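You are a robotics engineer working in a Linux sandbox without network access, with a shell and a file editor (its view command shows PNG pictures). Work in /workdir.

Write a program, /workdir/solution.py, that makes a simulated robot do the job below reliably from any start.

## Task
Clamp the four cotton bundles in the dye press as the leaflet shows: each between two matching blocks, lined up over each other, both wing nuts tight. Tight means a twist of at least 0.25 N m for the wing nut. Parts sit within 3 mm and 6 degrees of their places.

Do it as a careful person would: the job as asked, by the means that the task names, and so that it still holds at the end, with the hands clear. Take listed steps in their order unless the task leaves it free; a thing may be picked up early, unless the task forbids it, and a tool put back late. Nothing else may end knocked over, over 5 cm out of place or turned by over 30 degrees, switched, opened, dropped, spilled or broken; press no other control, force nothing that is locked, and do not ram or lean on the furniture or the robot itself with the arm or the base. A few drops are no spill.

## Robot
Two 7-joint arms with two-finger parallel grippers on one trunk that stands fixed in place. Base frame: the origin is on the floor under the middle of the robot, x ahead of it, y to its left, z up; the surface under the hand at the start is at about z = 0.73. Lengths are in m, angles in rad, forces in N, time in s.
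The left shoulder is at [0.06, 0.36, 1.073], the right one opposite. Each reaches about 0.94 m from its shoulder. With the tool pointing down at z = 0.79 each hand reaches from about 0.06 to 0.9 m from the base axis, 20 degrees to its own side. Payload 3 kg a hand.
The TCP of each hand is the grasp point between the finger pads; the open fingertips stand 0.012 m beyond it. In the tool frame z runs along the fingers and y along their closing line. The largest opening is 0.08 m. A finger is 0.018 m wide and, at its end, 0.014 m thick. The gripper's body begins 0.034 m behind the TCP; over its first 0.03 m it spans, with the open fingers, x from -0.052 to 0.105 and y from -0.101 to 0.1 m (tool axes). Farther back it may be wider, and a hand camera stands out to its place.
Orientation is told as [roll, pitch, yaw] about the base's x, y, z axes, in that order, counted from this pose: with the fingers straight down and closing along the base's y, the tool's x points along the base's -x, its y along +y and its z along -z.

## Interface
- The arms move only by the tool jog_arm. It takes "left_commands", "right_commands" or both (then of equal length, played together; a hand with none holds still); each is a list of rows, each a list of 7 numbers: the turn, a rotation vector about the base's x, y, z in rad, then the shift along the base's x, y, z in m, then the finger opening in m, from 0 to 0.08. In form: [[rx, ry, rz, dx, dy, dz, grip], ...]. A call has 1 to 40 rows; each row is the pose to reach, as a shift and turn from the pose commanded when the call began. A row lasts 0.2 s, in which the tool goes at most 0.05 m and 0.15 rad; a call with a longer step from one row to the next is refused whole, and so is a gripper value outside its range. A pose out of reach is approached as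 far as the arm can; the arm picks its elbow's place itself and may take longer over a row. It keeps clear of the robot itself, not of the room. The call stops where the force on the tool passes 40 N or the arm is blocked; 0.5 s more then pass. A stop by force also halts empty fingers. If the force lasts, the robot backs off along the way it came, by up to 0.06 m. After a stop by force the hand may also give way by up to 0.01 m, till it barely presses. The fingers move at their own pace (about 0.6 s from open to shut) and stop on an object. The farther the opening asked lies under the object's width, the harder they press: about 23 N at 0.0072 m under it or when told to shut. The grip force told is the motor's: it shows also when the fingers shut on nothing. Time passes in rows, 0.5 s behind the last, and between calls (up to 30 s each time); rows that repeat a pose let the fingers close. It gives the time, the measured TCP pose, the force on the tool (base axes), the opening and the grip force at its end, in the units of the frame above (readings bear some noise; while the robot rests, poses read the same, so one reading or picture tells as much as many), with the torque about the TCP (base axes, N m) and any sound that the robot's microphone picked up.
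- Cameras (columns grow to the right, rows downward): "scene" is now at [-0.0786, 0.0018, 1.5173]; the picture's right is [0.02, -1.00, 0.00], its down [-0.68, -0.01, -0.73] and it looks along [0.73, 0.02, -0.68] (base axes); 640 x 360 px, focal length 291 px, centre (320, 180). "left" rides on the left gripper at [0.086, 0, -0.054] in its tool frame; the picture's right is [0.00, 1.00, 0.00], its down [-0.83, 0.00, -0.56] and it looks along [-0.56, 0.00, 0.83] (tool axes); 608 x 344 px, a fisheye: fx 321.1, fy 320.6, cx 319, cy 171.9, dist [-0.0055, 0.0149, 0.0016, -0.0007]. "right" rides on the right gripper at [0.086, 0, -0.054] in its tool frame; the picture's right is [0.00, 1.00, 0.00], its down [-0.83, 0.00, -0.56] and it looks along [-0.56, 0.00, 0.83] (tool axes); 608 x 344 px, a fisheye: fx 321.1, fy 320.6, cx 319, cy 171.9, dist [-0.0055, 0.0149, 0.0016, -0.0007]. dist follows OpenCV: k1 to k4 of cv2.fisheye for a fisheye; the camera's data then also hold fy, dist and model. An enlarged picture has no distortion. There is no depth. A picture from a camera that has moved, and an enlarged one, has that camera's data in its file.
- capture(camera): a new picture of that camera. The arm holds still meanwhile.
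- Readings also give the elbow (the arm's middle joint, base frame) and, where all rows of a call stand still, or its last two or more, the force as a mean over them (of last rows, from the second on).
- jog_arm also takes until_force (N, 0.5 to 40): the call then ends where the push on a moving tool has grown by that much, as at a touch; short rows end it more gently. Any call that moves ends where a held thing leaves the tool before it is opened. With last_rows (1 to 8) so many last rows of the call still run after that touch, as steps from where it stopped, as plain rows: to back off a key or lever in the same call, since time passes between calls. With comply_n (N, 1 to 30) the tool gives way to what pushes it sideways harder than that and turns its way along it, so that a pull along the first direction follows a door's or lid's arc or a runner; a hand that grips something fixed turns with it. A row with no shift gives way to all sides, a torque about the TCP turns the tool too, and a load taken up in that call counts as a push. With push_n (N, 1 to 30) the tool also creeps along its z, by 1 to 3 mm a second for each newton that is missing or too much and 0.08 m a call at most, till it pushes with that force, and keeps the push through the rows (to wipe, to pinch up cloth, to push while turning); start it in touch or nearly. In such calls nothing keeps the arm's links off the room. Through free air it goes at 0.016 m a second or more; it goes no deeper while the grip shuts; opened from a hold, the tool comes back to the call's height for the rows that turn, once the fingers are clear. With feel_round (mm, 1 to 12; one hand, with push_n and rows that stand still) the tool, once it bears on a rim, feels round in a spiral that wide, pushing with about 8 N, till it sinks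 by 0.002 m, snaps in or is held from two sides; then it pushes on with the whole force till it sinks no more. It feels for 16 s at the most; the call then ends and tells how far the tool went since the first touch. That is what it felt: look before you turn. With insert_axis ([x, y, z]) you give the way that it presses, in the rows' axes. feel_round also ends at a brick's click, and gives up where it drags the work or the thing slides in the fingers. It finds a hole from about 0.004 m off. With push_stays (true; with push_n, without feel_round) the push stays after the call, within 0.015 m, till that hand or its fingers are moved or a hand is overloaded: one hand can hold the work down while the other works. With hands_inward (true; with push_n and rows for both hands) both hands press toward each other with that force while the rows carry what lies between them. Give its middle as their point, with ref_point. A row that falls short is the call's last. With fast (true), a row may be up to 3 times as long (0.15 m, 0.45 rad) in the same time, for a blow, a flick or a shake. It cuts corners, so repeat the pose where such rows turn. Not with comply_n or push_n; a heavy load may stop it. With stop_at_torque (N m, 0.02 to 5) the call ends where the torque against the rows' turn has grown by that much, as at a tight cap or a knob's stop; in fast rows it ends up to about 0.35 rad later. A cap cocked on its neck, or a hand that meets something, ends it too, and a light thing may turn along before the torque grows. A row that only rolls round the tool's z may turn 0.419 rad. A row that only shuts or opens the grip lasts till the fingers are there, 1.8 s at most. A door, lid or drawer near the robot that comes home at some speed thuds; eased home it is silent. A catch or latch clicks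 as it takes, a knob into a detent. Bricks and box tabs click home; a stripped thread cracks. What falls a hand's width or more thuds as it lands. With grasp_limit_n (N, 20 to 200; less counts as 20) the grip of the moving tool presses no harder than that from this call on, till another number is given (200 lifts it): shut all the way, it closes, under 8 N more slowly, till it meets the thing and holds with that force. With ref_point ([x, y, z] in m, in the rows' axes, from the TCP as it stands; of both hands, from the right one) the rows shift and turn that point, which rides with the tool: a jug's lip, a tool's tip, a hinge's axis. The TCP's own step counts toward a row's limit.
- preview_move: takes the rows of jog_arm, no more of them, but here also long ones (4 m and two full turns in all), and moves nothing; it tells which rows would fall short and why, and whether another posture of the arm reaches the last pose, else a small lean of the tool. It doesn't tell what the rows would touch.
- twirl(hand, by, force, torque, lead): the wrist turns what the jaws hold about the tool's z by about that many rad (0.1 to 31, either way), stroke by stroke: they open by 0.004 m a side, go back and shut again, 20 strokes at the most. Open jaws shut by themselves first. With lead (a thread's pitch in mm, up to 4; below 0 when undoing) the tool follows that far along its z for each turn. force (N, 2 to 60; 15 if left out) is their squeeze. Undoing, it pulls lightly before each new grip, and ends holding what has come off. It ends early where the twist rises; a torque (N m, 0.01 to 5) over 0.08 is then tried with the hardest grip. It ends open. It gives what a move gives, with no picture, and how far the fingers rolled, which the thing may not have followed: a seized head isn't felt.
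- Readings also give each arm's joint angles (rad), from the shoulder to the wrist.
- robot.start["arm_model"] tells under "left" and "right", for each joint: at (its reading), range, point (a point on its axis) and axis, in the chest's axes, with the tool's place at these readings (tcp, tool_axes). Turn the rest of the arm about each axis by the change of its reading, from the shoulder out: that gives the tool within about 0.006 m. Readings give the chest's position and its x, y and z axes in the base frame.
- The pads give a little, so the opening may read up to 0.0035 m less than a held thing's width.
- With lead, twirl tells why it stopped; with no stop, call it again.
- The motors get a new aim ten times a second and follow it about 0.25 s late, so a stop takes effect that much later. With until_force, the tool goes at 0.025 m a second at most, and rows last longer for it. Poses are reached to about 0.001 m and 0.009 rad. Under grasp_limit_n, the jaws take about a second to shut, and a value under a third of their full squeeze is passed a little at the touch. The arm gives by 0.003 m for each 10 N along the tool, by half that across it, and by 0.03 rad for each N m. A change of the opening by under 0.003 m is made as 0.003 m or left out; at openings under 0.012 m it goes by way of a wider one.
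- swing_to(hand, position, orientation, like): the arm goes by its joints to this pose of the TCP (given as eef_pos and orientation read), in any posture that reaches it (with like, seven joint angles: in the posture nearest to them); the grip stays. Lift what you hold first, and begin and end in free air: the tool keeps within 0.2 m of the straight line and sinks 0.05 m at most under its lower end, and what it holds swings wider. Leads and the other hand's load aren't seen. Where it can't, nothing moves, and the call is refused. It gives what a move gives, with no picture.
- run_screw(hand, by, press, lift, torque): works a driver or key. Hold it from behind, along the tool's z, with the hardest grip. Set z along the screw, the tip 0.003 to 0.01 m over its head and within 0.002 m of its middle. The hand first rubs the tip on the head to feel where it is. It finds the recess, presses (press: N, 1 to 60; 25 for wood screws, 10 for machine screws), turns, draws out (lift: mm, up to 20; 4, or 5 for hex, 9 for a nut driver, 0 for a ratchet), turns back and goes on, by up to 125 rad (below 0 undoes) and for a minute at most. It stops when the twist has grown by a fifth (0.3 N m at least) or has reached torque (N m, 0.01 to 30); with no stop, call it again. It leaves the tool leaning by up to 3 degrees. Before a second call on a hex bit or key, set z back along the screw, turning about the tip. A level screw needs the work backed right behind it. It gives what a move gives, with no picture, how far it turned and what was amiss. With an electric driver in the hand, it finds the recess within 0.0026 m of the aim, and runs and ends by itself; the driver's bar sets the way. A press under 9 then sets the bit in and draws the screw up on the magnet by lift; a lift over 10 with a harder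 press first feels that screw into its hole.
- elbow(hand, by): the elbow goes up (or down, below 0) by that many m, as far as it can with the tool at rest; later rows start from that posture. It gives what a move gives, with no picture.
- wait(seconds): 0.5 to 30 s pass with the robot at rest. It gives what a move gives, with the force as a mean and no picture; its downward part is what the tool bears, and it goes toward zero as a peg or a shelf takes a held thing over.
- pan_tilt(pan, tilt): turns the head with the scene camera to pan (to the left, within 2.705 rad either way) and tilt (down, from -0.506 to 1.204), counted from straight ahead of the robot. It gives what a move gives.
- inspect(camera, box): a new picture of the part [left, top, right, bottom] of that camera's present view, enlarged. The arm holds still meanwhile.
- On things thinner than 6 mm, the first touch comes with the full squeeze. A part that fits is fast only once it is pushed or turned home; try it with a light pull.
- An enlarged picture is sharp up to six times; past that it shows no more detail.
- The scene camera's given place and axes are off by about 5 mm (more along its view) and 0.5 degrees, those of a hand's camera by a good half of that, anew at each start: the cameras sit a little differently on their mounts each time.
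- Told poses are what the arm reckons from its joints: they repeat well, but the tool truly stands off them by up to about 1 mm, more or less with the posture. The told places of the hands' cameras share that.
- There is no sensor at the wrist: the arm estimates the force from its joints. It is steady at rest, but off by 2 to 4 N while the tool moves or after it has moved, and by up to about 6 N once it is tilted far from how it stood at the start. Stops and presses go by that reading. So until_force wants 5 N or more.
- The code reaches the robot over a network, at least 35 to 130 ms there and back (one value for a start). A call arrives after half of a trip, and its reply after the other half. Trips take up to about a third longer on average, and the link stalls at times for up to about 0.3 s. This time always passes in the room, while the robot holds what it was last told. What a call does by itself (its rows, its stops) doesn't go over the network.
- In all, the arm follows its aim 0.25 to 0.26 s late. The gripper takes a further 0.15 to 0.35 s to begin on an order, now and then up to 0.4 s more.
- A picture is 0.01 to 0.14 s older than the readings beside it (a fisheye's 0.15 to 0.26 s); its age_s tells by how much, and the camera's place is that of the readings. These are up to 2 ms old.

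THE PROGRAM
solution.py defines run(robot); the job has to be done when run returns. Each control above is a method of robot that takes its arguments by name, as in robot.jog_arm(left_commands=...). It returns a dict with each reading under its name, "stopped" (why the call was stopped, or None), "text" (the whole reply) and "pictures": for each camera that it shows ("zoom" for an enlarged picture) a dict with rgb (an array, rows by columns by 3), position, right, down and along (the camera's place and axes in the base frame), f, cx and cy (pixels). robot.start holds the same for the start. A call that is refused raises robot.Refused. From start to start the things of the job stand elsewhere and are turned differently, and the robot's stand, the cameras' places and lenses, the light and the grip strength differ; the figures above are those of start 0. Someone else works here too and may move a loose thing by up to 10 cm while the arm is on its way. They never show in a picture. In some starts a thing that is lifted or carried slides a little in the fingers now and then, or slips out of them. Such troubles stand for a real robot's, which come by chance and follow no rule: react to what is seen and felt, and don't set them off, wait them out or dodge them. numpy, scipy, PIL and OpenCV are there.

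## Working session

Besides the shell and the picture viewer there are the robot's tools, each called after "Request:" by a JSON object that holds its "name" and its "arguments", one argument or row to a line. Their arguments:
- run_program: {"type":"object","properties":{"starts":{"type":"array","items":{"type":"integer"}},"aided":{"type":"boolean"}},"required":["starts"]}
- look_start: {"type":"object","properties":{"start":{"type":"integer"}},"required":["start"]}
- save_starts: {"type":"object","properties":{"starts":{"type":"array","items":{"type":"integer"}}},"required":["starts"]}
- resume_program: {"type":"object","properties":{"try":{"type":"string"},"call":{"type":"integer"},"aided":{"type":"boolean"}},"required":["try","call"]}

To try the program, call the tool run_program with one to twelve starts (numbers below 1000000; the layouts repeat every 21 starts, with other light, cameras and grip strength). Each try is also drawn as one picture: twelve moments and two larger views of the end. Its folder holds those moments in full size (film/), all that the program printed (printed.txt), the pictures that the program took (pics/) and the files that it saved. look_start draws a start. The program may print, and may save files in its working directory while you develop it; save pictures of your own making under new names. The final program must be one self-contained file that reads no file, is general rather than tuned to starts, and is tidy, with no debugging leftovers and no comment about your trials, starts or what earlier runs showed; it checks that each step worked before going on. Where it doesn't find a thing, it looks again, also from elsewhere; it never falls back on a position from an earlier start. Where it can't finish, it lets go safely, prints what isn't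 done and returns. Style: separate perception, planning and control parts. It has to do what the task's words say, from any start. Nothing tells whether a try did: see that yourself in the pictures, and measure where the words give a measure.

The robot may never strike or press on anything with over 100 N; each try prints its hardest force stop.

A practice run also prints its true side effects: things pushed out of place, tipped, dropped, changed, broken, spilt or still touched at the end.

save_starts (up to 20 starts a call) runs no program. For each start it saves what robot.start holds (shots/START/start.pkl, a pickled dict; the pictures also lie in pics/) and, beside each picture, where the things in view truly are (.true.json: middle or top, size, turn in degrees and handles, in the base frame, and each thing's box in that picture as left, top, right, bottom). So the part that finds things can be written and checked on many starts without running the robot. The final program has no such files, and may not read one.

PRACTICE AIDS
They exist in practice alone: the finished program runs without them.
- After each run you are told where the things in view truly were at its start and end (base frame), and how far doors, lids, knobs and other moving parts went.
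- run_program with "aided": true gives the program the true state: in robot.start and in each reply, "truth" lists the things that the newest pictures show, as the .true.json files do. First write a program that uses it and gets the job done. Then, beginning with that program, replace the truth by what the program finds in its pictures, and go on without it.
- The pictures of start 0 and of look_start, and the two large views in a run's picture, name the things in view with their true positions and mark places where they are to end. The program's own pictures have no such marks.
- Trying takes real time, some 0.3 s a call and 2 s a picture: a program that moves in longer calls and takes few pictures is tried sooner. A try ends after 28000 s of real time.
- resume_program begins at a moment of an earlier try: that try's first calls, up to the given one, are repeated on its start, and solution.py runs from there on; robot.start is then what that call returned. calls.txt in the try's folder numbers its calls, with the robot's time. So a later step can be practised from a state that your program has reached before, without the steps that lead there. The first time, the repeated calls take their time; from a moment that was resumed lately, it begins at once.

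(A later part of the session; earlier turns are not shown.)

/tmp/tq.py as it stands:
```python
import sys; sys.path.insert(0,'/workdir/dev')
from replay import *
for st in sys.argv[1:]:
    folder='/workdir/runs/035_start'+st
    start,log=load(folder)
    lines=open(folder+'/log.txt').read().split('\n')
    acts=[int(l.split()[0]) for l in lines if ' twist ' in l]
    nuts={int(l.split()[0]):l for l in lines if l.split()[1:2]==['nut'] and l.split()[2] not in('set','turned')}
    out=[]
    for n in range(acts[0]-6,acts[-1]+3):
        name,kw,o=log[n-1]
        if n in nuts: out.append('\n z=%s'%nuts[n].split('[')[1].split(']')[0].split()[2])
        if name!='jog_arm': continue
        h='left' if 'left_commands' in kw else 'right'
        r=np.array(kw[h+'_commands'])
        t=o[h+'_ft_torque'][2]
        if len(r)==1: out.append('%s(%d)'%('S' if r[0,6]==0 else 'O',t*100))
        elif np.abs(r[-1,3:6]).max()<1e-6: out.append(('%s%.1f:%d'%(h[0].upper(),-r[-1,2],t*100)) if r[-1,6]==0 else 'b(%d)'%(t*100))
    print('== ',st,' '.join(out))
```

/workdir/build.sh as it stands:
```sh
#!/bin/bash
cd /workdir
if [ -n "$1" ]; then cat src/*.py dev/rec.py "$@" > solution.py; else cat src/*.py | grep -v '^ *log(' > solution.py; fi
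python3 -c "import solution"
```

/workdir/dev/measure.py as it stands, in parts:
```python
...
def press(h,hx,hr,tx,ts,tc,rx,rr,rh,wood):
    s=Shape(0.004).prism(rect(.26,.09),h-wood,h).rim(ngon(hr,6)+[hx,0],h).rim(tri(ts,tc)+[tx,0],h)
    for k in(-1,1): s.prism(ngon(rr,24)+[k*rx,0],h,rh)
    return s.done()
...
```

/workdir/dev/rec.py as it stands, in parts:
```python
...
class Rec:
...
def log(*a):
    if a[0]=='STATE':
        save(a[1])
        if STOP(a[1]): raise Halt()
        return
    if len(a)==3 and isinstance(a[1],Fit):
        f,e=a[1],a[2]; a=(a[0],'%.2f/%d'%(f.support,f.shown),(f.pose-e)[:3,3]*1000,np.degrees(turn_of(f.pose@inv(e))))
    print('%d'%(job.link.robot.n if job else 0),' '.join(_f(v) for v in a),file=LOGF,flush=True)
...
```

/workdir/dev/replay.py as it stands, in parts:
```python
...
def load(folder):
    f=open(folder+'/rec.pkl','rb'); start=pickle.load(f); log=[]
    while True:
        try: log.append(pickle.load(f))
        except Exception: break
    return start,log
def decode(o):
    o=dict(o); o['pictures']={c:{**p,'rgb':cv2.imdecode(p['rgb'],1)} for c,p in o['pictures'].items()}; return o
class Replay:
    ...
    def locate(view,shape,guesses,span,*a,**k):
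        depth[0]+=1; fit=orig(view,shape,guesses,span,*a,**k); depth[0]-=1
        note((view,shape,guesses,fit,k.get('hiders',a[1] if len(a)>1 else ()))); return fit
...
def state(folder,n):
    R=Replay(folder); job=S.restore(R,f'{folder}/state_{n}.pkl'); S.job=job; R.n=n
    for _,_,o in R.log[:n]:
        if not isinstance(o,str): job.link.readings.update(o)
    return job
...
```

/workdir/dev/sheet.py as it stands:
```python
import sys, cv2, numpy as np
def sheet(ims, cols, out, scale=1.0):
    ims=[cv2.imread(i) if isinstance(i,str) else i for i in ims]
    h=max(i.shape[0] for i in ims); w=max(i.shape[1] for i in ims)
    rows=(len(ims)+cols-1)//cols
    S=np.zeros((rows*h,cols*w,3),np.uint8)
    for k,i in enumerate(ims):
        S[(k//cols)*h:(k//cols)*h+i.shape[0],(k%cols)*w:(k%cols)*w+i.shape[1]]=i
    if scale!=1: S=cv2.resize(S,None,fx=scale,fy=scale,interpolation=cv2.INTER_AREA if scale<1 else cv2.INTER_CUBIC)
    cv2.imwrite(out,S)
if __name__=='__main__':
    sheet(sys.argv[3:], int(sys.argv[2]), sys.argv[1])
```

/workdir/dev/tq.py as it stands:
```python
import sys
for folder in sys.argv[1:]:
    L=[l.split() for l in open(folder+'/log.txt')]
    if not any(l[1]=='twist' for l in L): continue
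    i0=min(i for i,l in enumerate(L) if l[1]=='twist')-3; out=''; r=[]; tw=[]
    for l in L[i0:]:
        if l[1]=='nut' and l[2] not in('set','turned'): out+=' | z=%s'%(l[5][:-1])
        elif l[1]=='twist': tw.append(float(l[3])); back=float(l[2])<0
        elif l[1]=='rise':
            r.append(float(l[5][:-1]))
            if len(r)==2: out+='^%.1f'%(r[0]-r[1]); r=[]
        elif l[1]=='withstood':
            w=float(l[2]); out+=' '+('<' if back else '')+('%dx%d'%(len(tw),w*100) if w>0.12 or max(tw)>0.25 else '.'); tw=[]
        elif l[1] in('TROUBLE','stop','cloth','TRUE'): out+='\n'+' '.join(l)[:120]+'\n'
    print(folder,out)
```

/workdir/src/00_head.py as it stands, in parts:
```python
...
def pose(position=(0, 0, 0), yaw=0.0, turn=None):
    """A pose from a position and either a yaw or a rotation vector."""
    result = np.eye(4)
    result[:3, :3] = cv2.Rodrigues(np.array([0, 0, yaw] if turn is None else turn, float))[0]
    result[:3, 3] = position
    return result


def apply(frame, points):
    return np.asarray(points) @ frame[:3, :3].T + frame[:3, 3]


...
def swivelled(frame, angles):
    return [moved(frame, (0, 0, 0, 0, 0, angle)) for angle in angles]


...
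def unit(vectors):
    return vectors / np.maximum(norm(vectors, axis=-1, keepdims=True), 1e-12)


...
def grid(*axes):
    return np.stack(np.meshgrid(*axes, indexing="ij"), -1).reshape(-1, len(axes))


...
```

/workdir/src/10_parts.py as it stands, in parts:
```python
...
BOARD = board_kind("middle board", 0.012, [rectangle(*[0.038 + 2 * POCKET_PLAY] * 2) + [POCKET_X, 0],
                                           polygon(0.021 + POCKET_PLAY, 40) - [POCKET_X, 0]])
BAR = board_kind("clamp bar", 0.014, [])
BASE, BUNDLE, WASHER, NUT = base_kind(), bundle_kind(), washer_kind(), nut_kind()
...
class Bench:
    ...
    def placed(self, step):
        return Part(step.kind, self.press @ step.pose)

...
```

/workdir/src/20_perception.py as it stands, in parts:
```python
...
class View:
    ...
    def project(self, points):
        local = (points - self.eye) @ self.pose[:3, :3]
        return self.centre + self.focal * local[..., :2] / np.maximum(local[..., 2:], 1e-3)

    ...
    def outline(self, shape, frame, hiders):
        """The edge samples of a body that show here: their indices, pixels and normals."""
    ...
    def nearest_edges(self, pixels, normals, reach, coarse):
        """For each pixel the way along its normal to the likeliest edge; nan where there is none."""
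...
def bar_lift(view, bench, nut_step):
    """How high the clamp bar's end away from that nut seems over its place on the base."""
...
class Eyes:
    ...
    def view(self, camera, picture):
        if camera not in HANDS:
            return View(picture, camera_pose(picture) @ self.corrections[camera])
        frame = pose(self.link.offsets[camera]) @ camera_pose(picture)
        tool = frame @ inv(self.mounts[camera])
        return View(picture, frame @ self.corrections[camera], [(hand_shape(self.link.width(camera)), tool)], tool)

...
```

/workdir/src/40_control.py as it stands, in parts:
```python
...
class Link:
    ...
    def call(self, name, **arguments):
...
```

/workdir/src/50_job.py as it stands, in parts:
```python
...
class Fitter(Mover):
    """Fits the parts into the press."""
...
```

Request:
{"name": "run_program", "arguments": {
  "starts": [42,43,44,45,46,47,48,49]
}}

```text
start 42: the program ran to its end; ended at 1514 s after 991 calls; force stops 0; side effects: none; picture: runs/044_start42/film.png
truly, at the start (base frame, m): press base middle [0.794, 0.054, 0.817], turned 177.0 degrees; middle board middle [0.841, 0.314, 0.745], turned -91.0 degrees; clamp bar middle [0.829, -0.286, 0.746], turned -91.0 degrees; triangle block middle [0.654, 0.267, 0.746], turned -91.0 degrees; triangle block middle [0.742, 0.185, 0.746], turned -121.0 degrees; cotton bundle middle [0.635, -0.222, 0.748], turned -97.0 degrees; hexagon block middle [0.744, 0.421, 0.746], turned -66.0 degrees; hexagon block middle [0.652, 0.345, 0.746], turned -96.0 degrees; cotton bundle middle [0.633, -0.322, 0.748], turned -93.0 degrees; round block middle [0.74, 0.265, 0.746], turned -41.0 degrees; round block middle [0.649, 0.189, 0.746], turned -71.0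 degrees; cotton bundle middle [0.73, -0.224, 0.748], turned -89.0 degrees; square block middle [0.654, 0.423, 0.746], turned -16.0 degrees; square block middle [0.742, 0.343, 0.746], turned -46.0 degrees; cotton bundle middle [0.728, -0.324, 0.748], turned -85.0 degrees; thick washer middle [0.702, -0.024, 0.743], turned 9.0 degrees
truly, at the end (base frame, m): press base middle [0.727, -0.015, 0.817], turned -87.0 degrees; middle board middle [0.727, -0.014, 0.813], turned -87.0 degrees; clamp bar middle [0.728, -0.016, 0.868], turned -87.0 degrees; triangle block middle [0.729, 0.027, 0.767], turned -88.0 degrees; triangle block middle [0.723, 0.029, 0.8], turned 31.0 degrees; cotton bundle middle [0.729, -0.055, 0.784], turned -87.0 degrees; hexagon block middle [0.729, -0.056, 0.8], turned -87.0 degrees; hexagon block middle [0.729, -0.056, 0.767], turned -87.0 degrees; cotton bundle middle [0.733, -0.056, 0.838], turned -87.0 degrees; round block middle [0.725, 0.027, 0.855], turned -39.0 degrees; round block middle [0.725, 0.028, 0.822], turned -68.0 degrees; cotton bundle middle [0.725, 0.025, 0.784], turned -87.0 degrees; square block middle [0.736, -0.057, 0.854], turned 4.0 degrees; square block middle [0.73, -0.056, 0.821], turned -87.0 degrees; cotton bundle middle [0.725, 0.027, 0.838], turned -87.0 degrees; thick washer middle [0.721, 0.092, 0.88], turned 11.0 degrees
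UNDONE [] 18
cpu 80

start 43: the program ran to its end; ended at 1538 s after 1023 calls; force stops 0; side effects: none; picture: runs/044_start43/film.png
truly, at the start (base frame, m): press base middle [0.72, 0.054, 0.817], turned -90.0 degrees; middle board middle [0.778, 0.355, 0.745], turned -90.0 degrees; clamp bar middle [0.782, -0.245, 0.746], turned -90.0 degrees; triangle block middle [0.592, 0.302, 0.746], turned -90.0 degrees; triangle block middle [0.682, 0.223, 0.746], turned -120.0 degrees; cotton bundle middle [0.587, -0.187, 0.748], turned -96.0 degrees; hexagon block middle [0.677, 0.459, 0.746], turned -65.0 degrees; hexagon block middle [0.588, 0.38, 0.746], turned -95.0 degrees; cotton bundle middle [0.588, -0.287, 0.748], turned -92.0 degrees; round block middle [0.678, 0.303, 0.746], turned -40.0 degrees; round block middle [0.589, 0.224, 0.746], turned -70.0 degrees; cotton bundle middle [0.682, -0.186, 0.748], turned -88.0 degrees; square block middle [0.587, 0.458, 0.746], turned -15.0 degrees; square block middle [0.678, 0.381, 0.746], turned -45.0 degrees; cotton bundle middle [0.683, -0.286, 0.748], turned -84.0 degrees; thick washer middle [0.637, -0.045, 0.743], turned 179.0 degrees
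truly, at the end (base frame, m): press base middle [0.72, 0.055, 0.817], turned -90.0 degrees; middle board middle [0.72, 0.055, 0.813], turned -90.0 degrees; clamp bar middle [0.721, 0.055, 0.868], turned -90.0 degrees; triangle block middle [0.725, 0.096, 0.767], turned -90.0 degrees; triangle block middle [0.72, 0.1, 0.8], turned 29.0 degrees; cotton bundle middle [0.721, 0.095, 0.784], turned 0.0 degrees; hexagon block middle [0.721, 0.013, 0.8], turned -90.0 degrees; hexagon block middle [0.721, 0.012, 0.767], turned -90.0 degrees; cotton bundle middle [0.724, 0.014, 0.838], turned -90.0 degrees; round block middle [0.722, 0.097, 0.855], turned -40.0 degrees; round block middle [0.72, 0.097, 0.822], turned -70.0 degrees; cotton bundle middle [0.721, 0.014, 0.784], turned -89.0 degrees; square block middle [0.721, 0.013, 0.821], turned 0.0 degrees; square block middle [0.727, 0.013, 0.854], turned 0.0 degrees; cotton bundle middle [0.721, 0.095, 0.838], turned 0.0 degrees; thick washer middle [0.721, -0.054, 0.879], turned 155.0 degrees
Looking again: the washer isn't where it was expected
Looking again: stopped in row 4 (right hand): the held thing left the tool; the commanded pose is now the measured one
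UNDONE [] 18
cpu 58

start 44: the program ran to its end; ended at 1634 s after 1072 calls; force stops 0; side effects: none; picture: runs/044_start44/film.png
truly, at the start (base frame, m): press base middle [0.864, 0.024, 0.817], turned -90.0 degrees; middle board middle [0.923, 0.324, 0.745], turned -90.0 degrees; clamp bar middle [0.924, -0.276, 0.746], turned -90.0 degrees; triangle block middle [0.737, 0.273, 0.746], turned -90.0 degrees; triangle block middle [0.827, 0.193, 0.746], turned -120.0 degrees; cotton bundle middle [0.729, -0.216, 0.748], turned -96.0 degrees; hexagon block middle [0.823, 0.429, 0.746], turned -65.0 degrees; hexagon block middle [0.733, 0.351, 0.746], turned -95.0 degrees; cotton bundle middle [0.729, -0.316, 0.748], turned -92.0 degrees; round block middle [0.823, 0.273, 0.746], turned -40.0 degrees; round block middle [0.733, 0.195, 0.746], turned -70.0 degrees; cotton bundle middle [0.824, -0.216, 0.748], turned -88.0 degrees; square block middle [0.733, 0.429, 0.746], turned -15.0 degrees; square block middle [0.823, 0.351, 0.746], turned -45.0 degrees; cotton bundle middle [0.824, -0.316, 0.748], turned -84.0 degrees; thick washer middle [0.677, 0.165, 0.743], turned 100.0 degrees
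truly, at the end (base frame, m): press base middle [0.731, 0.003, 0.817], turned -91.0 degrees; middle board middle [0.732, 0.003, 0.813], turned -91.0 degrees; clamp bar middle [0.732, 0.003, 0.868], turned -91.0 degrees; triangle block middle [0.735, 0.045, 0.767], turned -90.0 degrees; triangle block middle [0.736, 0.044, 0.8], turned -91.0 degrees; cotton bundle middle [0.731, 0.044, 0.784], turned -90.0 degrees; hexagon block middle [0.731, -0.038, 0.8], turned -90.0 degrees; hexagon block middle [0.731, -0.039, 0.767], turned -91.0 degrees; cotton bundle middle [0.731, -0.039, 0.784], turned -90.0 degrees; round block middle [0.732, 0.044, 0.855], turned -38.0 degrees; round block middle [0.732, 0.046, 0.822], turned -40.0 degrees; cotton bundle middle [0.731, -0.039, 0.838], turned -90.0 degrees; square block middle [0.73, -0.038, 0.821], turned 0.0 degrees; square block middle [0.731, -0.039, 0.854], turned -1.0 degrees; cotton bundle middle [0.732, 0.045, 0.838], turned -91.0 degrees; thick washer middle [0.733, 0.11, 0.88], turned 97.0 degrees
Looking again: the arm fell short of its aim
Looking again: the arm fell short of its aim
UNDONE [] 18
cpu 108

start 45: the program ran to its end; ended at 1708 s after 1163 calls; force stops 0; side effects: none; picture: runs/044_start45/film.png
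truly, at the start (base frame, m): press base middle [0.777, -0.035, 0.817], turned -90.0 degrees; middle board middle [0.837, 0.265, 0.745], turned -90.0 degrees; clamp bar middle [0.836, -0.335, 0.746], turned -90.0 degrees; triangle block middle [0.651, 0.214, 0.746], turned -90.0 degrees; triangle block middle [0.74, 0.134, 0.746], turned -120.0 degrees; cotton bundle middle [0.641, -0.275, 0.748], turned -96.0 degrees; hexagon block middle [0.737, 0.37, 0.746], turned -65.0 degrees; hexagon block middle [0.647, 0.292, 0.746], turned -95.0 degrees; cotton bundle middle [0.641, -0.375, 0.748], turned -92.0 degrees; round block middle [0.737, 0.214, 0.746], turned -40.0 degrees; round block middle [0.647, 0.136, 0.746], turned -70.0 degrees; cotton bundle middle [0.736, -0.275, 0.748], turned -88.0 degrees; square block middle [0.647, 0.37, 0.746], turned -15.0 degrees; square block middle [0.737, 0.292, 0.746], turned -45.0 degrees; cotton bundle middle [0.736, -0.375, 0.748], turned -84.0 degrees; thick washer middle [0.687, -0.13, 0.743], turned 24.0 degrees
truly, at the end (base frame, m): press base middle [0.714, -0.027, 0.817], turned -91.0 degrees; middle board middle [0.713, -0.028, 0.813], turned -91.0 degrees; clamp bar middle [0.715, -0.028, 0.869], turned -91.0 degrees; triangle block middle [0.719, 0.015, 0.767], turned -91.0 degrees; triangle block middle [0.72, 0.015, 0.8], turned -89.0 degrees; cotton bundle middle [0.713, -0.068, 0.784], turned -91.0 degrees; hexagon block middle [0.715, -0.067, 0.8], turned -90.0 degrees; hexagon block middle [0.713, -0.069, 0.767], turned -90.0 degrees; cotton bundle middle [0.714, -0.08, 0.839], turned -104.0 degrees; round block middle [0.715, 0.015, 0.821], turned -43.0 degrees; round block middle [0.716, 0.015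, 0.854], turned -70.0 degrees; cotton bundle middle [0.716, 0.015, 0.784], turned -89.0 degrees; square block middle [0.713, -0.071, 0.822], turned -1.0 degrees; square block middle [0.714, -0.058, 0.855], turned -117.0 degrees; cotton bundle middle [0.716, 0.015, 0.838], turned -90.0 degrees; thick washer middle [0.711, -0.136, 0.88], turned 39.0 degrees
Looking again: the wing nuts don't get tight
UNDONE [] 18
cpu 83

start 46: the program ran to its end; ended at 1602 s after 1055 calls; force stops 0; side effects: none; picture: runs/044_start46/film.png
truly, at the start (base frame, m): press base middle [0.83, -0.04, 0.817], turned -90.0 degrees; middle board middle [0.888, 0.26, 0.745], turned -90.0 degrees; clamp bar middle [0.891, -0.34, 0.746], turned -90.0 degrees; triangle block middle [0.702, 0.209, 0.746], turned -90.0 degrees; triangle block middle [0.792, 0.129, 0.746], turned -120.0 degrees; cotton bundle middle [0.696, -0.281, 0.748], turned -96.0 degrees; hexagon block middle [0.788, 0.365, 0.746], turned -65.0 degrees; hexagon block middle [0.698, 0.287, 0.746], turned -95.0 degrees; cotton bundle middle [0.696, -0.381, 0.748], turned -92.0 degrees; round block middle [0.788, 0.209, 0.746], turned -40.0 degrees; round block middle [0.699, 0.131, 0.746], turned -70.0 degrees; cotton bundle middle [0.791, -0.28, 0.748], turned -88.0 degrees; square block middle [0.698, 0.365, 0.746], turned -15.0 degrees; square block middle [0.788, 0.287, 0.746], turned -45.0 degrees; cotton bundle middle [0.791, -0.38, 0.748], turned -84.0 degrees; thick washer middle [0.698, 0.011, 0.743], turned 71.0 degrees
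truly, at the end (base frame, m): press base middle [0.715, -0.031, 0.817], turned -88.0 degrees; middle board middle [0.715, -0.03, 0.813], turned -89.0 degrees; clamp bar middle [0.715, -0.032, 0.868], turned -88.0 degrees; triangle block middle [0.718, 0.01, 0.767], turned -88.0 degrees; triangle block middle [0.712, 0.007, 0.8], turned 150.0 degrees; cotton bundle middle [0.715, -0.072, 0.784], turned -88.0 degrees; hexagon block middle [0.716, -0.073, 0.8], turned -89.0 degrees; hexagon block middle [0.716, -0.072, 0.767], turned -88.0 degrees; cotton bundle middle [0.715, 0.01, 0.838], turned -89.0 degrees; round block middle [0.714, 0.01, 0.855], turned -39.0 degrees; round block middle [0.714, 0.012, 0.822], turned -68.0 degrees; cotton bundle middle [0.714, 0.01, 0.784], turned -88.0 degrees; square block middle [0.717, -0.075, 0.854], turned 2.0 degrees; square block middle [0.716, -0.072, 0.821], turned 1.0 degrees; cotton bundle middle [0.717, -0.074, 0.838], turned -88.0 degrees; thick washer middle [0.711, 0.076, 0.88], turned 71.0 degrees
Looking again: the wing nut isn't where it was expected
Looking again: the round block isn't where it was expected
UNDONE [] 18
cpu 100

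start 47: the program ran to its end; ended at 1411 s after 982 calls; force stops 0; side effects: none; picture: runs/044_start47/film.png
truly, at the start (base frame, m): press base middle [0.673, -0.042, 0.817], turned -90.0 degrees; middle board middle [0.732, 0.258, 0.745], turned -90.0 degrees; clamp bar middle [0.734, -0.342, 0.746], turned -90.0 degrees; triangle block middle [0.546, 0.206, 0.746], turned -90.0 degrees; triangle block middle [0.636, 0.127, 0.746], turned -120.0 degrees; cotton bundle middle [0.539, -0.283, 0.748], turned -96.0 degrees; hexagon block middle [0.632, 0.363, 0.746], turned -65.0 degrees; hexagon block middle [0.542, 0.284, 0.746], turned -95.0 degrees; cotton bundle middle [0.539, -0.383, 0.748], turned -92.0 degrees; round block middle [0.632, 0.207, 0.746], turned -40.0 degrees; round block middle [0.542, 0.128, 0.746], turned -70.0 degrees; cotton bundle middle [0.634, -0.282, 0.748], turned -88.0 degrees; square block middle [0.542, 0.362, 0.746], turned -15.0 degrees; square block middle [0.632, 0.285, 0.746], turned -45.0 degrees; cotton bundle middle [0.634, -0.382, 0.748], turned -84.0 degrees; thick washer middle [0.534, -0.032, 0.743], turned 19.0 degrees
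truly, at the end (base frame, m): press base middle [0.671, -0.042, 0.817], turned -90.0 degrees; middle board middle [0.672, -0.042, 0.813], turned -90.0 degrees; clamp bar middle [0.672, -0.043, 0.868], turned -90.0 degrees; triangle block middle [0.676, 0.0, 0.767], turned -90.0 degrees; triangle block middle [0.671, 0.004, 0.8], turned 30.0 degrees; cotton bundle middle [0.671, -0.083, 0.784], turned -90.0 degrees; hexagon block middle [0.672, -0.084, 0.8], turned -90.0 degrees; hexagon block middle [0.672, -0.083, 0.767], turned -90.0 degrees; cotton bundle middle [0.672, -0.084, 0.838], turned -90.0 degrees; round block middle [0.672, 0.0, 0.855], turned -40.0 degrees; round block middle [0.672, 0.001, 0.822], turned -70.0 degrees; cotton bundle middle [0.672, 0.0, 0.784], turned -90.0 degrees; square block middle [0.672, -0.083, 0.821], turned 0.0 degrees; square block middle [0.672, -0.085, 0.854], turned -90.0 degrees; cotton bundle middle [0.672, -0.001, 0.838], turned -90.0 degrees; thick washer middle [0.671, 0.065, 0.88], turned 16.0 degrees
Looking again: the hexagon block isn't where it was expected
UNDONE [] 18
cpu 47

start 48: the program ran to its end; ended at 818 s after 504 calls; force stops 0; side effects: none; picture: runs/044_start48/film.png
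truly, at the start (base frame, m): press base middle [0.872, -0.006, 0.817], turned -90.0 degrees; middle board middle [0.934, 0.294, 0.745], turned -90.0 degrees; clamp bar middle [0.929, -0.306, 0.746], turned -90.0 degrees; triangle block middle [0.747, 0.244, 0.746], turned -90.0 degrees; triangle block middle [0.836, 0.163, 0.746], turned -120.0 degrees; cotton bundle middle [0.735, -0.245, 0.748], turned -96.0 degrees; hexagon block middle [0.835, 0.399, 0.746], turned -65.0 degrees; hexagon block middle [0.744, 0.322, 0.746], turned -95.0 degrees; cotton bundle middle [0.734, -0.345, 0.748], turned -92.0 degrees; round block middle [0.833, 0.243, 0.746], turned -40.0 degrees; round block middle [0.743, 0.166, 0.746], turned -70.0 degrees; cotton bundle middle [0.83, -0.246, 0.748], turned -88.0 degrees; square block middle [0.745, 0.4, 0.746], turned -15.0 degrees; square block middle [0.834, 0.321, 0.746], turned -45.0 degrees; cotton bundle middle [0.829, -0.346, 0.748], turned -84.0 degrees; thick washer middle [0.781, -0.061, 0.743], turned -144.0 degrees
truly, at the end (base frame, m): press base middle [0.717, -0.03, 0.817], turned -94.0 degrees; middle board middle [0.717, -0.03, 0.813], turned -94.0 degrees; clamp bar middle [0.929, -0.306, 0.746], turned -90.0 degrees; triangle block middle [0.724, 0.011, 0.767], turned -95.0 degrees; triangle block middle [0.719, 0.014, 0.8], turned 26.0 degrees; cotton bundle middle [0.719, 0.011, 0.784], turned -94.0 degrees; hexagon block middle [0.715, -0.073, 0.8], turned -94.0 degrees; hexagon block middle [0.714, -0.073, 0.767], turned -95.0 degrees; cotton bundle middle [0.714, -0.072, 0.784], turned -94.0 degrees; round block middle [0.72, 0.011, 0.855], turned -44.0 degrees; round block middle [0.719, 0.011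, 0.822], turned -89.0 degrees; cotton bundle middle [0.714, -0.07, 0.838], turned -94.0 degrees; square block middle [0.714, -0.072, 0.822], turned -3.0 degrees; square block middle [0.743, 0.134, 0.746], turned -80.0 degrees; cotton bundle middle [0.72, 0.012, 0.838], turned -94.0 degrees; thick washer middle [0.743, -0.42, 0.743], turned -144.0 degrees
Looking again: stopped in row 15 (left hand): the held thing left the tool; the commanded pose is now the measured one
Looking again: no way to get the square block to its place
Looking again: no way to get the square block to its place
Looking again: no way to get the square block to its place
UNDONE ['fitting a square block'] 12
cpu 85

start 49: the program ran to its end; ended at 43 s after 48 calls; force stops 0; side effects: none; picture: runs/044_start49/film.png
truly, at the start (base frame, m): press base middle [0.778, -0.004, 0.817], turned -89.0 degrees; middle board middle [0.831, 0.298, 0.745], turned -89.0 degrees; clamp bar middle [0.845, -0.302, 0.746], turned -89.0 degrees; triangle block middle [0.646, 0.243, 0.746], turned -89.0 degrees; triangle block middle [0.737, 0.165, 0.746], turned -119.0 degrees; cotton bundle middle [0.648, -0.247, 0.748], turned -95.0 degrees; hexagon block middle [0.728, 0.4, 0.746], turned -64.0 degrees; hexagon block middle [0.64, 0.32, 0.746], turned -94.0 degrees; cotton bundle middle [0.651, -0.347, 0.748], turned -91.0 degrees; round block middle [0.732, 0.245, 0.746], turned -39.0 degrees; round block middle [0.644, 0.164, 0.746], turned -69.0 degrees; cotton bundle middle [0.743, -0.244, 0.748], turned -87.0 degrees; square block middle [0.638, 0.398, 0.746], turned -14.0 degrees; square block middle [0.73, 0.322, 0.746], turned -44.0 degrees; cotton bundle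 middle [0.746, -0.344, 0.748], turned -83.0 degrees; thick washer middle [0.625, 0.063, 0.743], turned 145.0 degrees
truly, at the end (base frame, m): press base middle [0.778, -0.004, 0.817], turned -89.0 degrees; middle board middle [0.831, 0.298, 0.745], turned -89.0 degrees; clamp bar middle [0.845, -0.302, 0.746], turned -89.0 degrees; triangle block middle [0.646, 0.243, 0.746], turned -89.0 degrees; triangle block middle [0.737, 0.165, 0.746], turned -119.0 degrees; cotton bundle middle [0.648, -0.247, 0.748], turned -95.0 degrees; hexagon block middle [0.728, 0.4, 0.746], turned -64.0 degrees; hexagon block middle [0.64, 0.32, 0.746], turned -94.0 degrees; cotton bundle middle [0.651, -0.347, 0.748], turned -91.0 degrees; round block middle [0.732, 0.245, 0.746], turned -39.0 degrees; round block middle [0.644, 0.164, 0.746], turned -69.0 degrees; cotton bundle middle [0.743, -0.244, 0.748], turned -87.0 degrees; square block middle [0.638, 0.398, 0.746], turned -14.0 degrees; square block middle [0.73, 0.322, 0.746], turned -44.0 degrees; cotton bundle middle [0.746, -0.344, 0.748], turned -83.0 degrees; thick washer middle [0.625, 0.063, 0.743], turned 145.0 degrees
Looking again: the mat with the parts isn't in view
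Looking again: the mat with the parts isn't in view
Looking again: the mat with the parts isn't in view
Looking again: the mat with the parts isn't in view
UNDONE ['fitting a triangle block'] 0
cpu 1
```

```bash
cd /workdir
python3 dev/tq.py runs/044_start4[2-7]; for s in 42 43 45; do grep -E "ACTION" runs/044_start$s/log.txt | tail -7 | cut -c1-40 | tr '\n' ';'; echo; done
```

```text
runs/044_start42  | z=5.9 . . . . | z=3.7 . | z=2.9^0.5 .^0.5 .^0.5 .^1.3 .^1.4 .^1.5 .^1.6 .^1.7 .^1.8 .^1.9 .^2.4 .^5.0 <.^4.6 <.^4.2 <.^3.9 <.^2.4 | z=8.0 . . . . | z=5.5 . . . . | z=2.6 . . . . . 6x7 6x31 1x39 | z=-0.4 11x28 | z=1.0 4x59 | z=-0.6 8x38 | z=0.9 3x56 | z=-0.6 4x46 | z=1.0 3x82
991 cloth [50.3 49.9 50.9 51.8]

runs/044_start43  | z=6.1 . . . 1x16 | z=3.4 . | z=3.0^2.7 .^2.7 .^2.7 .^2.7 .^2.7 .^2.7 .^2.6 .^2.7 .^2.7 .^2.9 .^3.2 .^5.8 <.^5.5 <.^5.2 <.^4.9 <.^4.6 <.^4.3 <.^3.0 | z=7.8 . . . . | z=5.0 . . . | z=3.3 . | z=2.9 . . . . . . 7x26 1x36 | z=-0.3 14x32 | z=1.2 3x53 | z=-0.5 6x39 | z=0.9 2x44
1023 cloth [48.3 49.1 48.9 50.2]

runs/044_start44  | z=5.4 . . . . | z=3.6 . | z=2.8^2.1 4x15^2.1 .^2.2 .^2.2 .^2.2 .^2.2 .^2.2 .^2.2 .^2.2 .^2.1 .^2.4 .^4.7 <.^4.3 <.^4.0 <.^3.7 <.^2.3 | z=8.5 . . . . | z=6.1 . . . 1x14 | z=3.5 . | z=3.1 . . 7x-4 . 7x14 6x62 1x46 | z=-0.5 13x34 | z=1.1 3x78 | z=-0.8 4x51 | z=1.1 3x77
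1072 cloth [51.8 51.2 53.3 53.1]

runs/044_start45  | z=5.7 . . . . | z=3.3^2.2 .^2.2 .^3.1 <.^3.1 <.^3.1 <.^3.2 <.^2.2 | z=8.0 . . . . | z=5.9 . . . . | z=3.4 . | z=2.7 . . . . 7x15 . . . . 5x71 1x97 | z=2.9 14x4 | z=-0.3 3x80 | z=2.6 . | z=-0.2 6x28 | z=2.3 14x19 | z=-0.1 3x67 | z=2.3 14x20 | z=-0.2 2x38 | z=1.8 14x26 | z=-0.2 2x50 | z=1.7 14x34 | z=-0.2 3x103
1092 TROUBLE the wing nuts don't get tight
 | z=1.6 12x42 | z=-0.0 3x84 | z=1.1 8x47
1163 cloth [50.7 49.4 50.4 47.7]

runs/044_start46  | z=5.9 . . . . | z=3.4 . | z=3.0^1.1 .^1.1 .^1.2 .^1.3 .^1.4 .^1.4 .^1.5 .^1.5 .^1.7 .^1.7 4x18^1.9 4x-4^3.9 <.^4.3 <.^3.9 <.^3.5 <.^2.0 | z=8.1 . . . . | z=5.7 . . . . | z=2.8 . . . . . . 5x40 1x28 | z=-0.0 12x32 | z=1.1 3x47 | z=-0.4 7x50 | z=1.1 3x69
1055 cloth [52.3 52.7 53.3 53.0]

runs/044_start47  | z=5.8 . . . . | z=2.9^1.2 .^2.0 .^2.1 .^2.1 .^2.2 .^2.2 .^2.3 .^2.4 .^2.5 .^2.6 .^2.7 .^3.0 .^3.3 .^6.1 <.^5.7 <.^5.5 <.^5.1 <.^4.8 <.^4.4 <.^3.1 | z=7.8 . . . . | z=5.3 . . . . | z=3.0 . . . . . . 7x25 1x27 | z=0.1 14x27 | z=0.9 4x56 | z=-0.2 10x28 | z=0.8 2x41 | z=-0.3 2x32 | z=0.9 3x69 | z=-0.3 4x50 | z=0.7 2x59
982 cloth [52.7 53.0 52.0 53.1]

406 ACTION MOUNT 11 round block left g0 ;426 ACTION MOUNT 12 square block left g0;444 ACTION MOUNT 13 clamp bar right g1 (;471 ACTION MOUNT 14 washer left g0 (0.60;494 ACTION MOUNT 15 washer right g0 (0.6;517 ACTION MOUNT 16 wing nut left g0 (0.;545 ACTION MOUNT 17 wing nut right g0 (0;
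459 ACTION MOUNT 14 washer left g0 (0.63;482 ACTION MOUNT 15 washer left g0 (0.61;503 ACTION MOVE wing nut right g7 (0.574;523 ACTION MOUNT 16 wing nut left g0 (0.;552 ACTION MOVE wing nut right g7 (0.591;575 ACTION MOVE wing nut right g7 (0.598;593 ACTION MOUNT 17 wing nut right g0 (0;
424 ACTION MOUNT 11 round block left g0 ;444 ACTION MOUNT 12 square block left g0;462 ACTION MOUNT 13 clamp bar right g0 (;489 ACTION MOUNT 14 washer left g0 (0.62;512 ACTION MOUNT 15 washer right g0 (0.6;535 ACTION MOUNT 16 wing nut left g1 (0.;563 ACTION MOUNT 17 wing nut right g0 (0;
```

```bash
cd /workdir && cat > /tmp/a.py <<'E'
import sys; sys.path.insert(0,'dev')
from replay import *
import glob,re
S.log=lambda *a:None
ims=[]
for s in (42,43,44,45,46,47):
    folder='runs/044_start%d'%s
    ns=sorted(int(re.findall(r'_(\d+)\.pkl',f)[0]) for f in glob.glob(folder+'/state_*.pkl'))
    job=state(folder,ns[-1]); R=job.link.robot; b=job.bench
    n=max(i for i,(a,k,o) in enumerate(R.log) if a=='inspect')
    name,k,o=R.log[n]; v=job.eyes.view(k['camera'],decode(o)['pictures']['zoom'])
    hid=[b.placed(s).body for s in b.stack]
    b.press=S.locate(v,S.BASE.shape,[b.press],0.008,S.RESTING,hid).pose
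    out=''
    for st in S.STEPS:
        if st.kind in (S.WASHER,S.NUT):
            p=b.placed(st); g=[p.pose] if st.kind is S.WASHER else S.swivelled(p.pose,np.arange(24)*np.pi/24)
            f=S.locate(v,p.kind.shape,g,0.004,(0.0001,0.001,0.005,0,0,0.1*(st.kind is S.NUT)),[b.placed(q).body for q in S.STEPS if q.kind is S.NUT and st.kind is S.WASHER],np.array([S.UP,[0,.3,0]]),tries=4)
            out+=' %s%s %.2f:%.1f'%(st.kind.name[:4],'LR'[int(p.pose[1,3]<b.press[1,3])],f.support,(f.pose-p.pose)[2,3]*1000)
    nuts=[q for q in S.STEPS if q.kind is S.NUT]
    print(s,out,'barL %.1f barR %.1f'%tuple(1000*S.bar_lift(v,b,q) for q in nuts[::-1]))
    im=np.ascontiguousarray(decode(o)['pictures']['zoom']['rgb'][:,:,::-1]); ims.append(np.hstack([im[:140,20:180],im[:140,460:620]]))
sheet(ims,2,'/tmp/s.png',2.3)
E
python3 /tmp/a.py
```

```text
42  washL 0.96:1.7 washR 0.96:0.3 wingL 0.93:1.3 wingR 0.90:-0.6 barL 1.7 barR 0.4
43  washL 0.96:1.7 washR 0.96:1.1 wingL 0.90:1.6 wingR 0.92:0.3 barL 2.0 barR 1.3
44  washL 0.92:1.3 washR 0.86:0.5 wingL 0.82:1.2 wingR 0.91:-0.4 barL 1.5 barR 0.6
45  washL 0.94:1.2 washR 0.96:1.1 wingL 0.84:1.0 wingR 0.95:2.4 barL 2.0 barR 2.8
46  washL 0.94:1.4 washR 0.96:0.5 wingL 0.91:1.3 wingR 0.91:-0.4 barL 1.7 barR 0.5
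47  washL 0.96:1.9 washR 0.98:0.4 wingL 0.85:1.5 wingR 0.90:0.1 barL 2.3 barR 1.3
```

View /tmp/s.png

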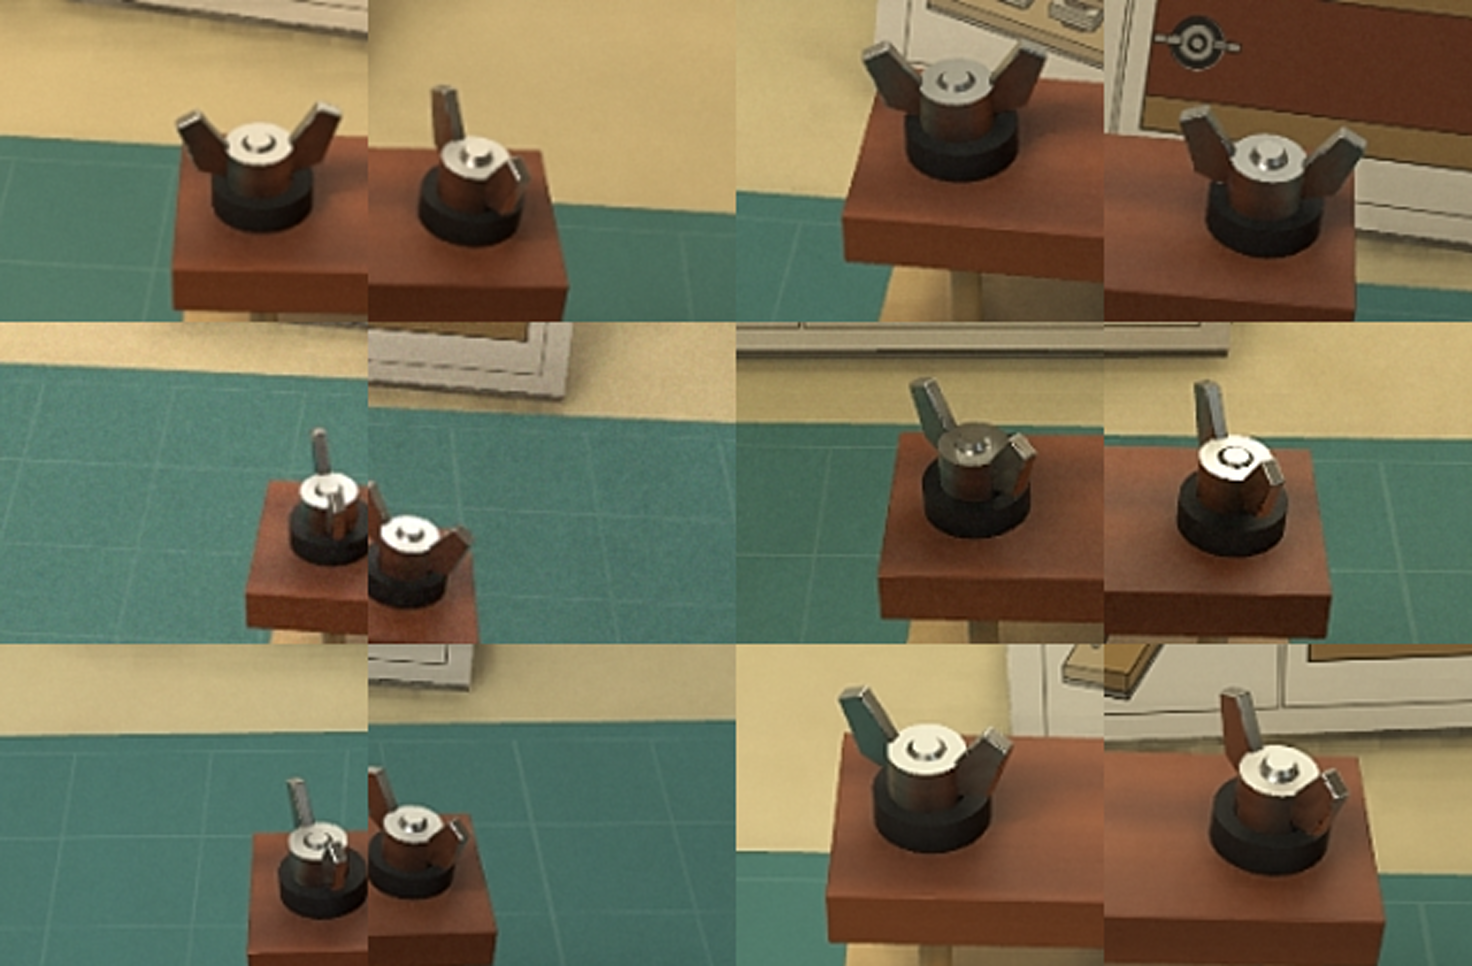

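```bash
cd /workdir && cat > /tmp/a.py <<'E'
import sys; sys.path.insert(0,'dev')
from replay import *
folder='runs/040_start5'
start,log=load(folder)
cols=[]; zs=[]
for l in open(folder+'/log.txt'):
    l=l.split()
    if l[1]!='curve': continue
    im=decode(log[int(l[0])-1][2])['pictures']['zoom']['rgb'][:,:,::-1].astype(np.float32); zs.append(l[3])
    cols.append([im[90:330,a:a+w].mean(1) for a,w in((70,20),(225,20),(385,20),(560,14))])
cols=np.array(cols)
strips=[cv2.resize(np.ascontiguousarray(cols[:,k].transpose(1,0,2)),(len(cols)*6,240*4),interpolation=cv2.INTER_LINEAR) for k in range(4)]
cv2.imwrite('/tmp/s.png',np.clip(np.hstack(strips)*1.3,0,255).astype(np.uint8)); print(len(cols))
E
python3 /tmp/a.py
```

```text
60
```

View /tmp/s.png

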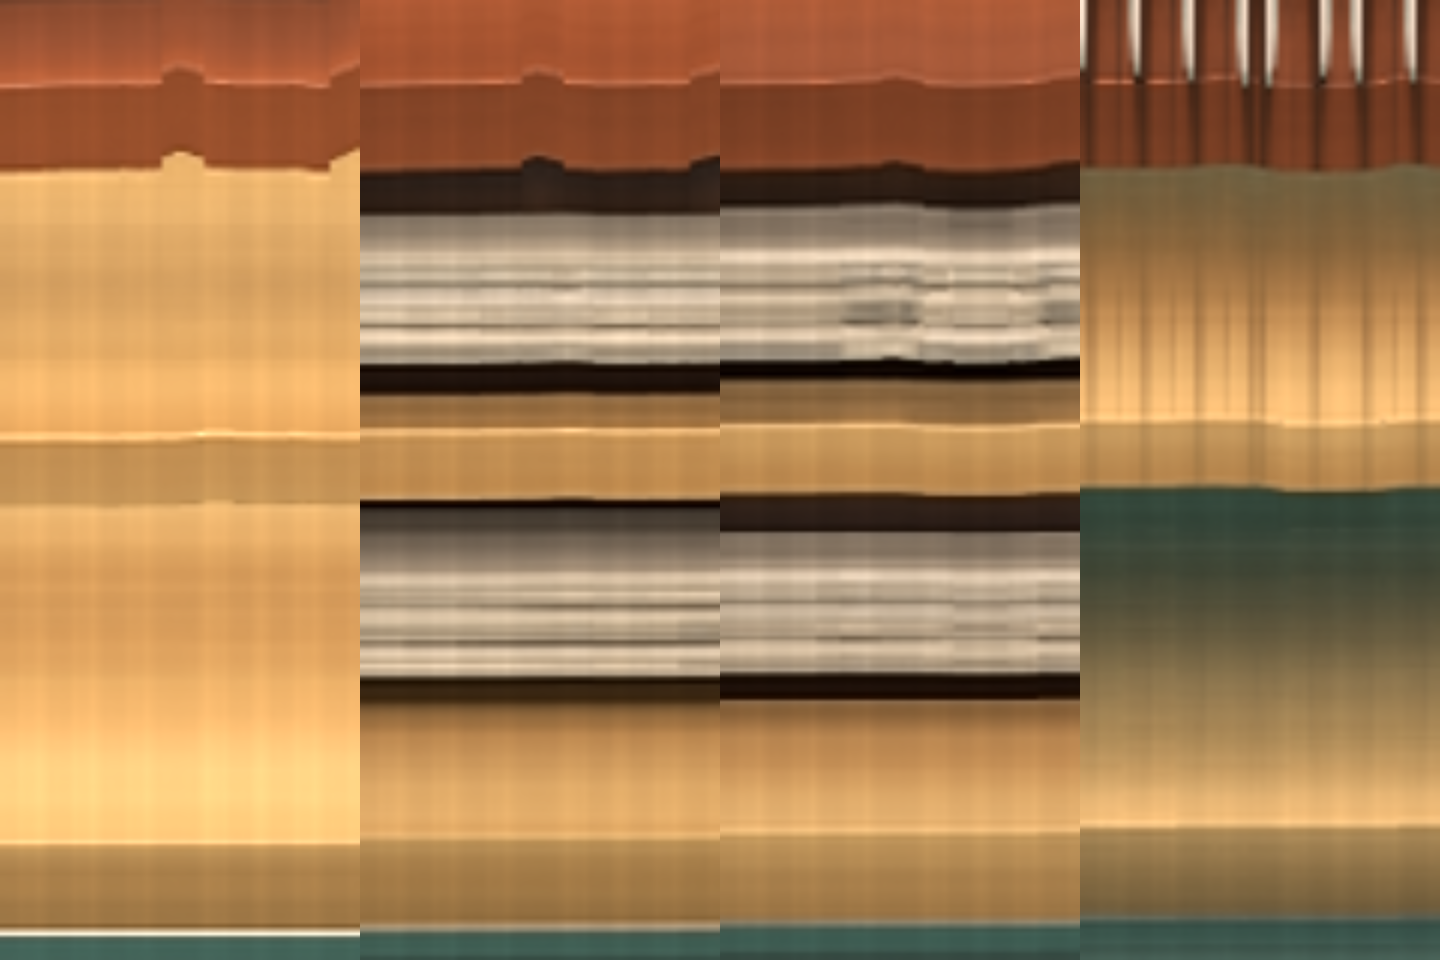

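```bash
cd /workdir && cat > /tmp/a.py <<'E'
import sys; sys.path.insert(0,'dev')
from replay import *
import glob,re
S.log=lambda *a:None
def ez(v,P,x,y,z):
    pts=S.apply(P,S.grid(np.linspace(x-0.012,x+0.012,9),[y],[z])); px=v.project(pts); up=v.project(pts+S.UP*0.001)-px
    w=v.nearest_edges(px,S.unit(up),8,1); return np.nanmedian(w)/np.linalg.norm(up[0])
print([ (s.kind.name[:4],round(s.pose[2,3]*1000,1),s.kind.height*1000) for s in S.STEPS])
for s in (42,43,44,45,46,47):
    folder='runs/044_start%d'%s
    ns=sorted(int(re.findall(r'_(\d+)\.pkl',f)[0]) for f in glob.glob(folder+'/state_*.pkl'))
    job=state(folder,ns[-1]); R=job.link.robot; b=job.bench
    rs=sorted({int(l.split()[0])-1 for l in open(folder+'/log.txt') if l.split()[1]=='rise'})
    out=''
    for n in (rs[0],rs[-1],max(i for i,(a,k,o) in enumerate(R.log) if a=='inspect')):
        name,k,o=R.log[n]; v=job.eyes.view(k['camera'],decode(o)['pictures']['zoom'])
        hid=[b.placed(s).body for s in b.stack]
        P=S.locate(v,S.BASE.shape,[b.press],0.008,S.RESTING,hid).pose
        bar=[q for q in S.STEPS if q.kind is S.BAR][0]; bo=[q for q in S.STEPS if q.kind is S.BOARD][0]
        e=[[ez(v,P,x,y,z) for x in (-0.088,0.088)] for y,z in((-S.BAR.outline[:,1].max(),bar.pose[2,3]),(-S.BOARD.outline[:,1].max(),bo.pose[2,3]),(-0.045,0.026))]
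        e=np.array(e); e=e[:2]-e[2]
        out+=' | bar %.1f %.1f (%.1f) board %.1f %.1f (%.1f)'%(*e[0],e[0,0]-e[0,1],*e[1],e[1,0]-e[1,1])
    print(s,out)
E
python3 /tmp/a.py
```

```text
[('tria', np.float64(21.0), 14.0), ('hexa', np.float64(21.0), 14.0), ('cott', np.float64(35.0), 19.0), ('cott', np.float64(35.0), 19.0), ('tria', np.float64(54.0), 14.0), ('hexa', np.float64(54.0), 14.0), ('midd', np.float64(68.0), 12.0), ('roun', np.float64(75.0), 14.0), ('squa', np.float64(75.0), 14.0), ('cott', np.float64(89.0), 19.0), ('cott', np.float64(89.0), 19.0), ('roun', np.float64(108.0), 14.0), ('squa', np.float64(108.0), 14.0), ('clam', np.float64(122.0), 14.0), ('wash', np.float64(136.0), 8.0), ('wash', np.float64(136.0), 8.0), ('wing', np.float64(144.0), np.float64(21.8)), ('wing', np.float64(144.0), np.float64(21.8))]
42  | bar 1.3 1.6 (-0.3) board 2.3 1.8 (0.5) | bar 2.9 0.3 (2.6) board 2.3 0.9 (1.4) | bar 2.8 1.3 (1.6) board 2.8 0.5 (2.3)
43  | bar 3.6 2.7 (0.9) board 2.0 1.7 (0.3) | bar 3.8 1.4 (2.4) board 2.3 0.9 (1.4) | bar 2.8 2.2 (0.6) board 1.9 1.1 (0.7)
44  | bar 2.9 2.0 (1.0) board 2.1 1.4 (0.6) | bar 3.2 0.6 (2.6) board 2.1 0.4 (1.7) | bar 2.3 1.5 (0.8) board 1.1 0.6 (0.6)
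45  | bar 3.4 2.3 (1.1) board 1.7 1.3 (0.4) | bar 3.5 2.3 (1.2) board 1.9 1.3 (0.7) | bar 2.7 3.1 (-0.4) board 0.3 1.0 (-0.7)
46  | bar 1.7 0.9 (0.8) board 2.0 2.4 (-0.5) | bar 2.7 -0.0 (2.7) board 2.2 1.1 (1.1) | bar 2.3 1.3 (1.0) board 2.4 0.6 (1.8)
47  | bar 1.8 2.4 (-0.6) board 2.3 1.9 (0.4) | bar 3.6 1.6 (2.0) board 2.8 1.3 (1.4) | bar 3.0 1.9 (1.1) board 2.5 1.2 (1.4)
```

```bash
cd /workdir && ls runs/044_start43/state_6*; cat > dev/t_watch.py <<'E'
MOST_SETBACKS=2
_last={}
_og=Rec.__getattr__
def _ga(s,name):
    f=_og(s,name)
    def g(**kw):
        r=f(**kw); th=r.get('truth') or []
        base=[t for t in th if t['name']=='press base']
        if base:
            P=inv(pose(base[0]['centre'],np.radians(base[0]['yaw'])))
            for t in th[1:]:
                c=apply(P,np.array(t['centre']))*1000
                if abs(c[0])>125 or abs(c[1])>45 or t['name'][:3] in ('thi','cla','mid'): continue
                k=t['name'][:3]+('+' if c[0]>10 else '-')+('hi' if c[2]>{'squ':20,'rou':20,'cot':0}.get(t['name'][:3],-35) else 'lo')
                if np.abs(c-_last.setdefault(k,c))[:2].max()>1.6: log('TRUE',k,c,t['yaw'],t['tilt'],'t=%d'%r['time_s']); _last[k]=c
        return r
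    return g
Rec.__getattr__=_ga
E
n=$(ls runs/044_start43/state_6* | tail -1); cat > dev/t_x.py <<E
FROM='/workdir/$n'
_t0=Fitter.tighten
def _t(self):
    _t0(self)
    for k in range(5):
        self.link.call('wait',seconds=30); self.link.call('capture',camera='scene')
Fitter.tighten=_t
E
./build.sh dev/t_watch.py dev/t_x.py; cat > dev/trace.py <<'E'
"""true places of some parts over an aided run (press frame, mm), whenever they change"""
import sys; sys.path.insert(0,'dev')
from replay import *
start,log=load(sys.argv[1]); last=None; out=''
for i,(n,k,r) in enumerate(log):
    if isinstance(r,str): continue
    th=r.get('truth') or []; base=[t for t in th if t['name']=='press base']
    if not base: continue
    B=np.array(base[0]['centre']); row={}
    for t in th:
        c=np.round((np.array(t['centre'])-B)*1000).astype(int)
        if t['name'][:3]=='squ' and c[2]>20: row['sq']=(c[0],c[1]+42,c[2]-38)
        if t['name'][:3]=='cot' and c[2]>0 and c[1]<0: row['cot']=(c[0],c[1]+42)
        if t['name'][:3]=='cla': row['bar']=(c[0],c[1])
    if len(row)==3 and (last is None or max(np.abs(np.subtract(row[k],last[k])).max() for k in ('sq','cot'))>=int(sys.argv[2])):
        out+='%d t%d sq%d,%d,%d c%d,%d b%d,%d | '%(i+1,r['time_s'],*row['sq'],*row['cot'],*row['bar']); last=row
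print(out)
E
```

```text
runs/044_start43/state_620.pkl
```

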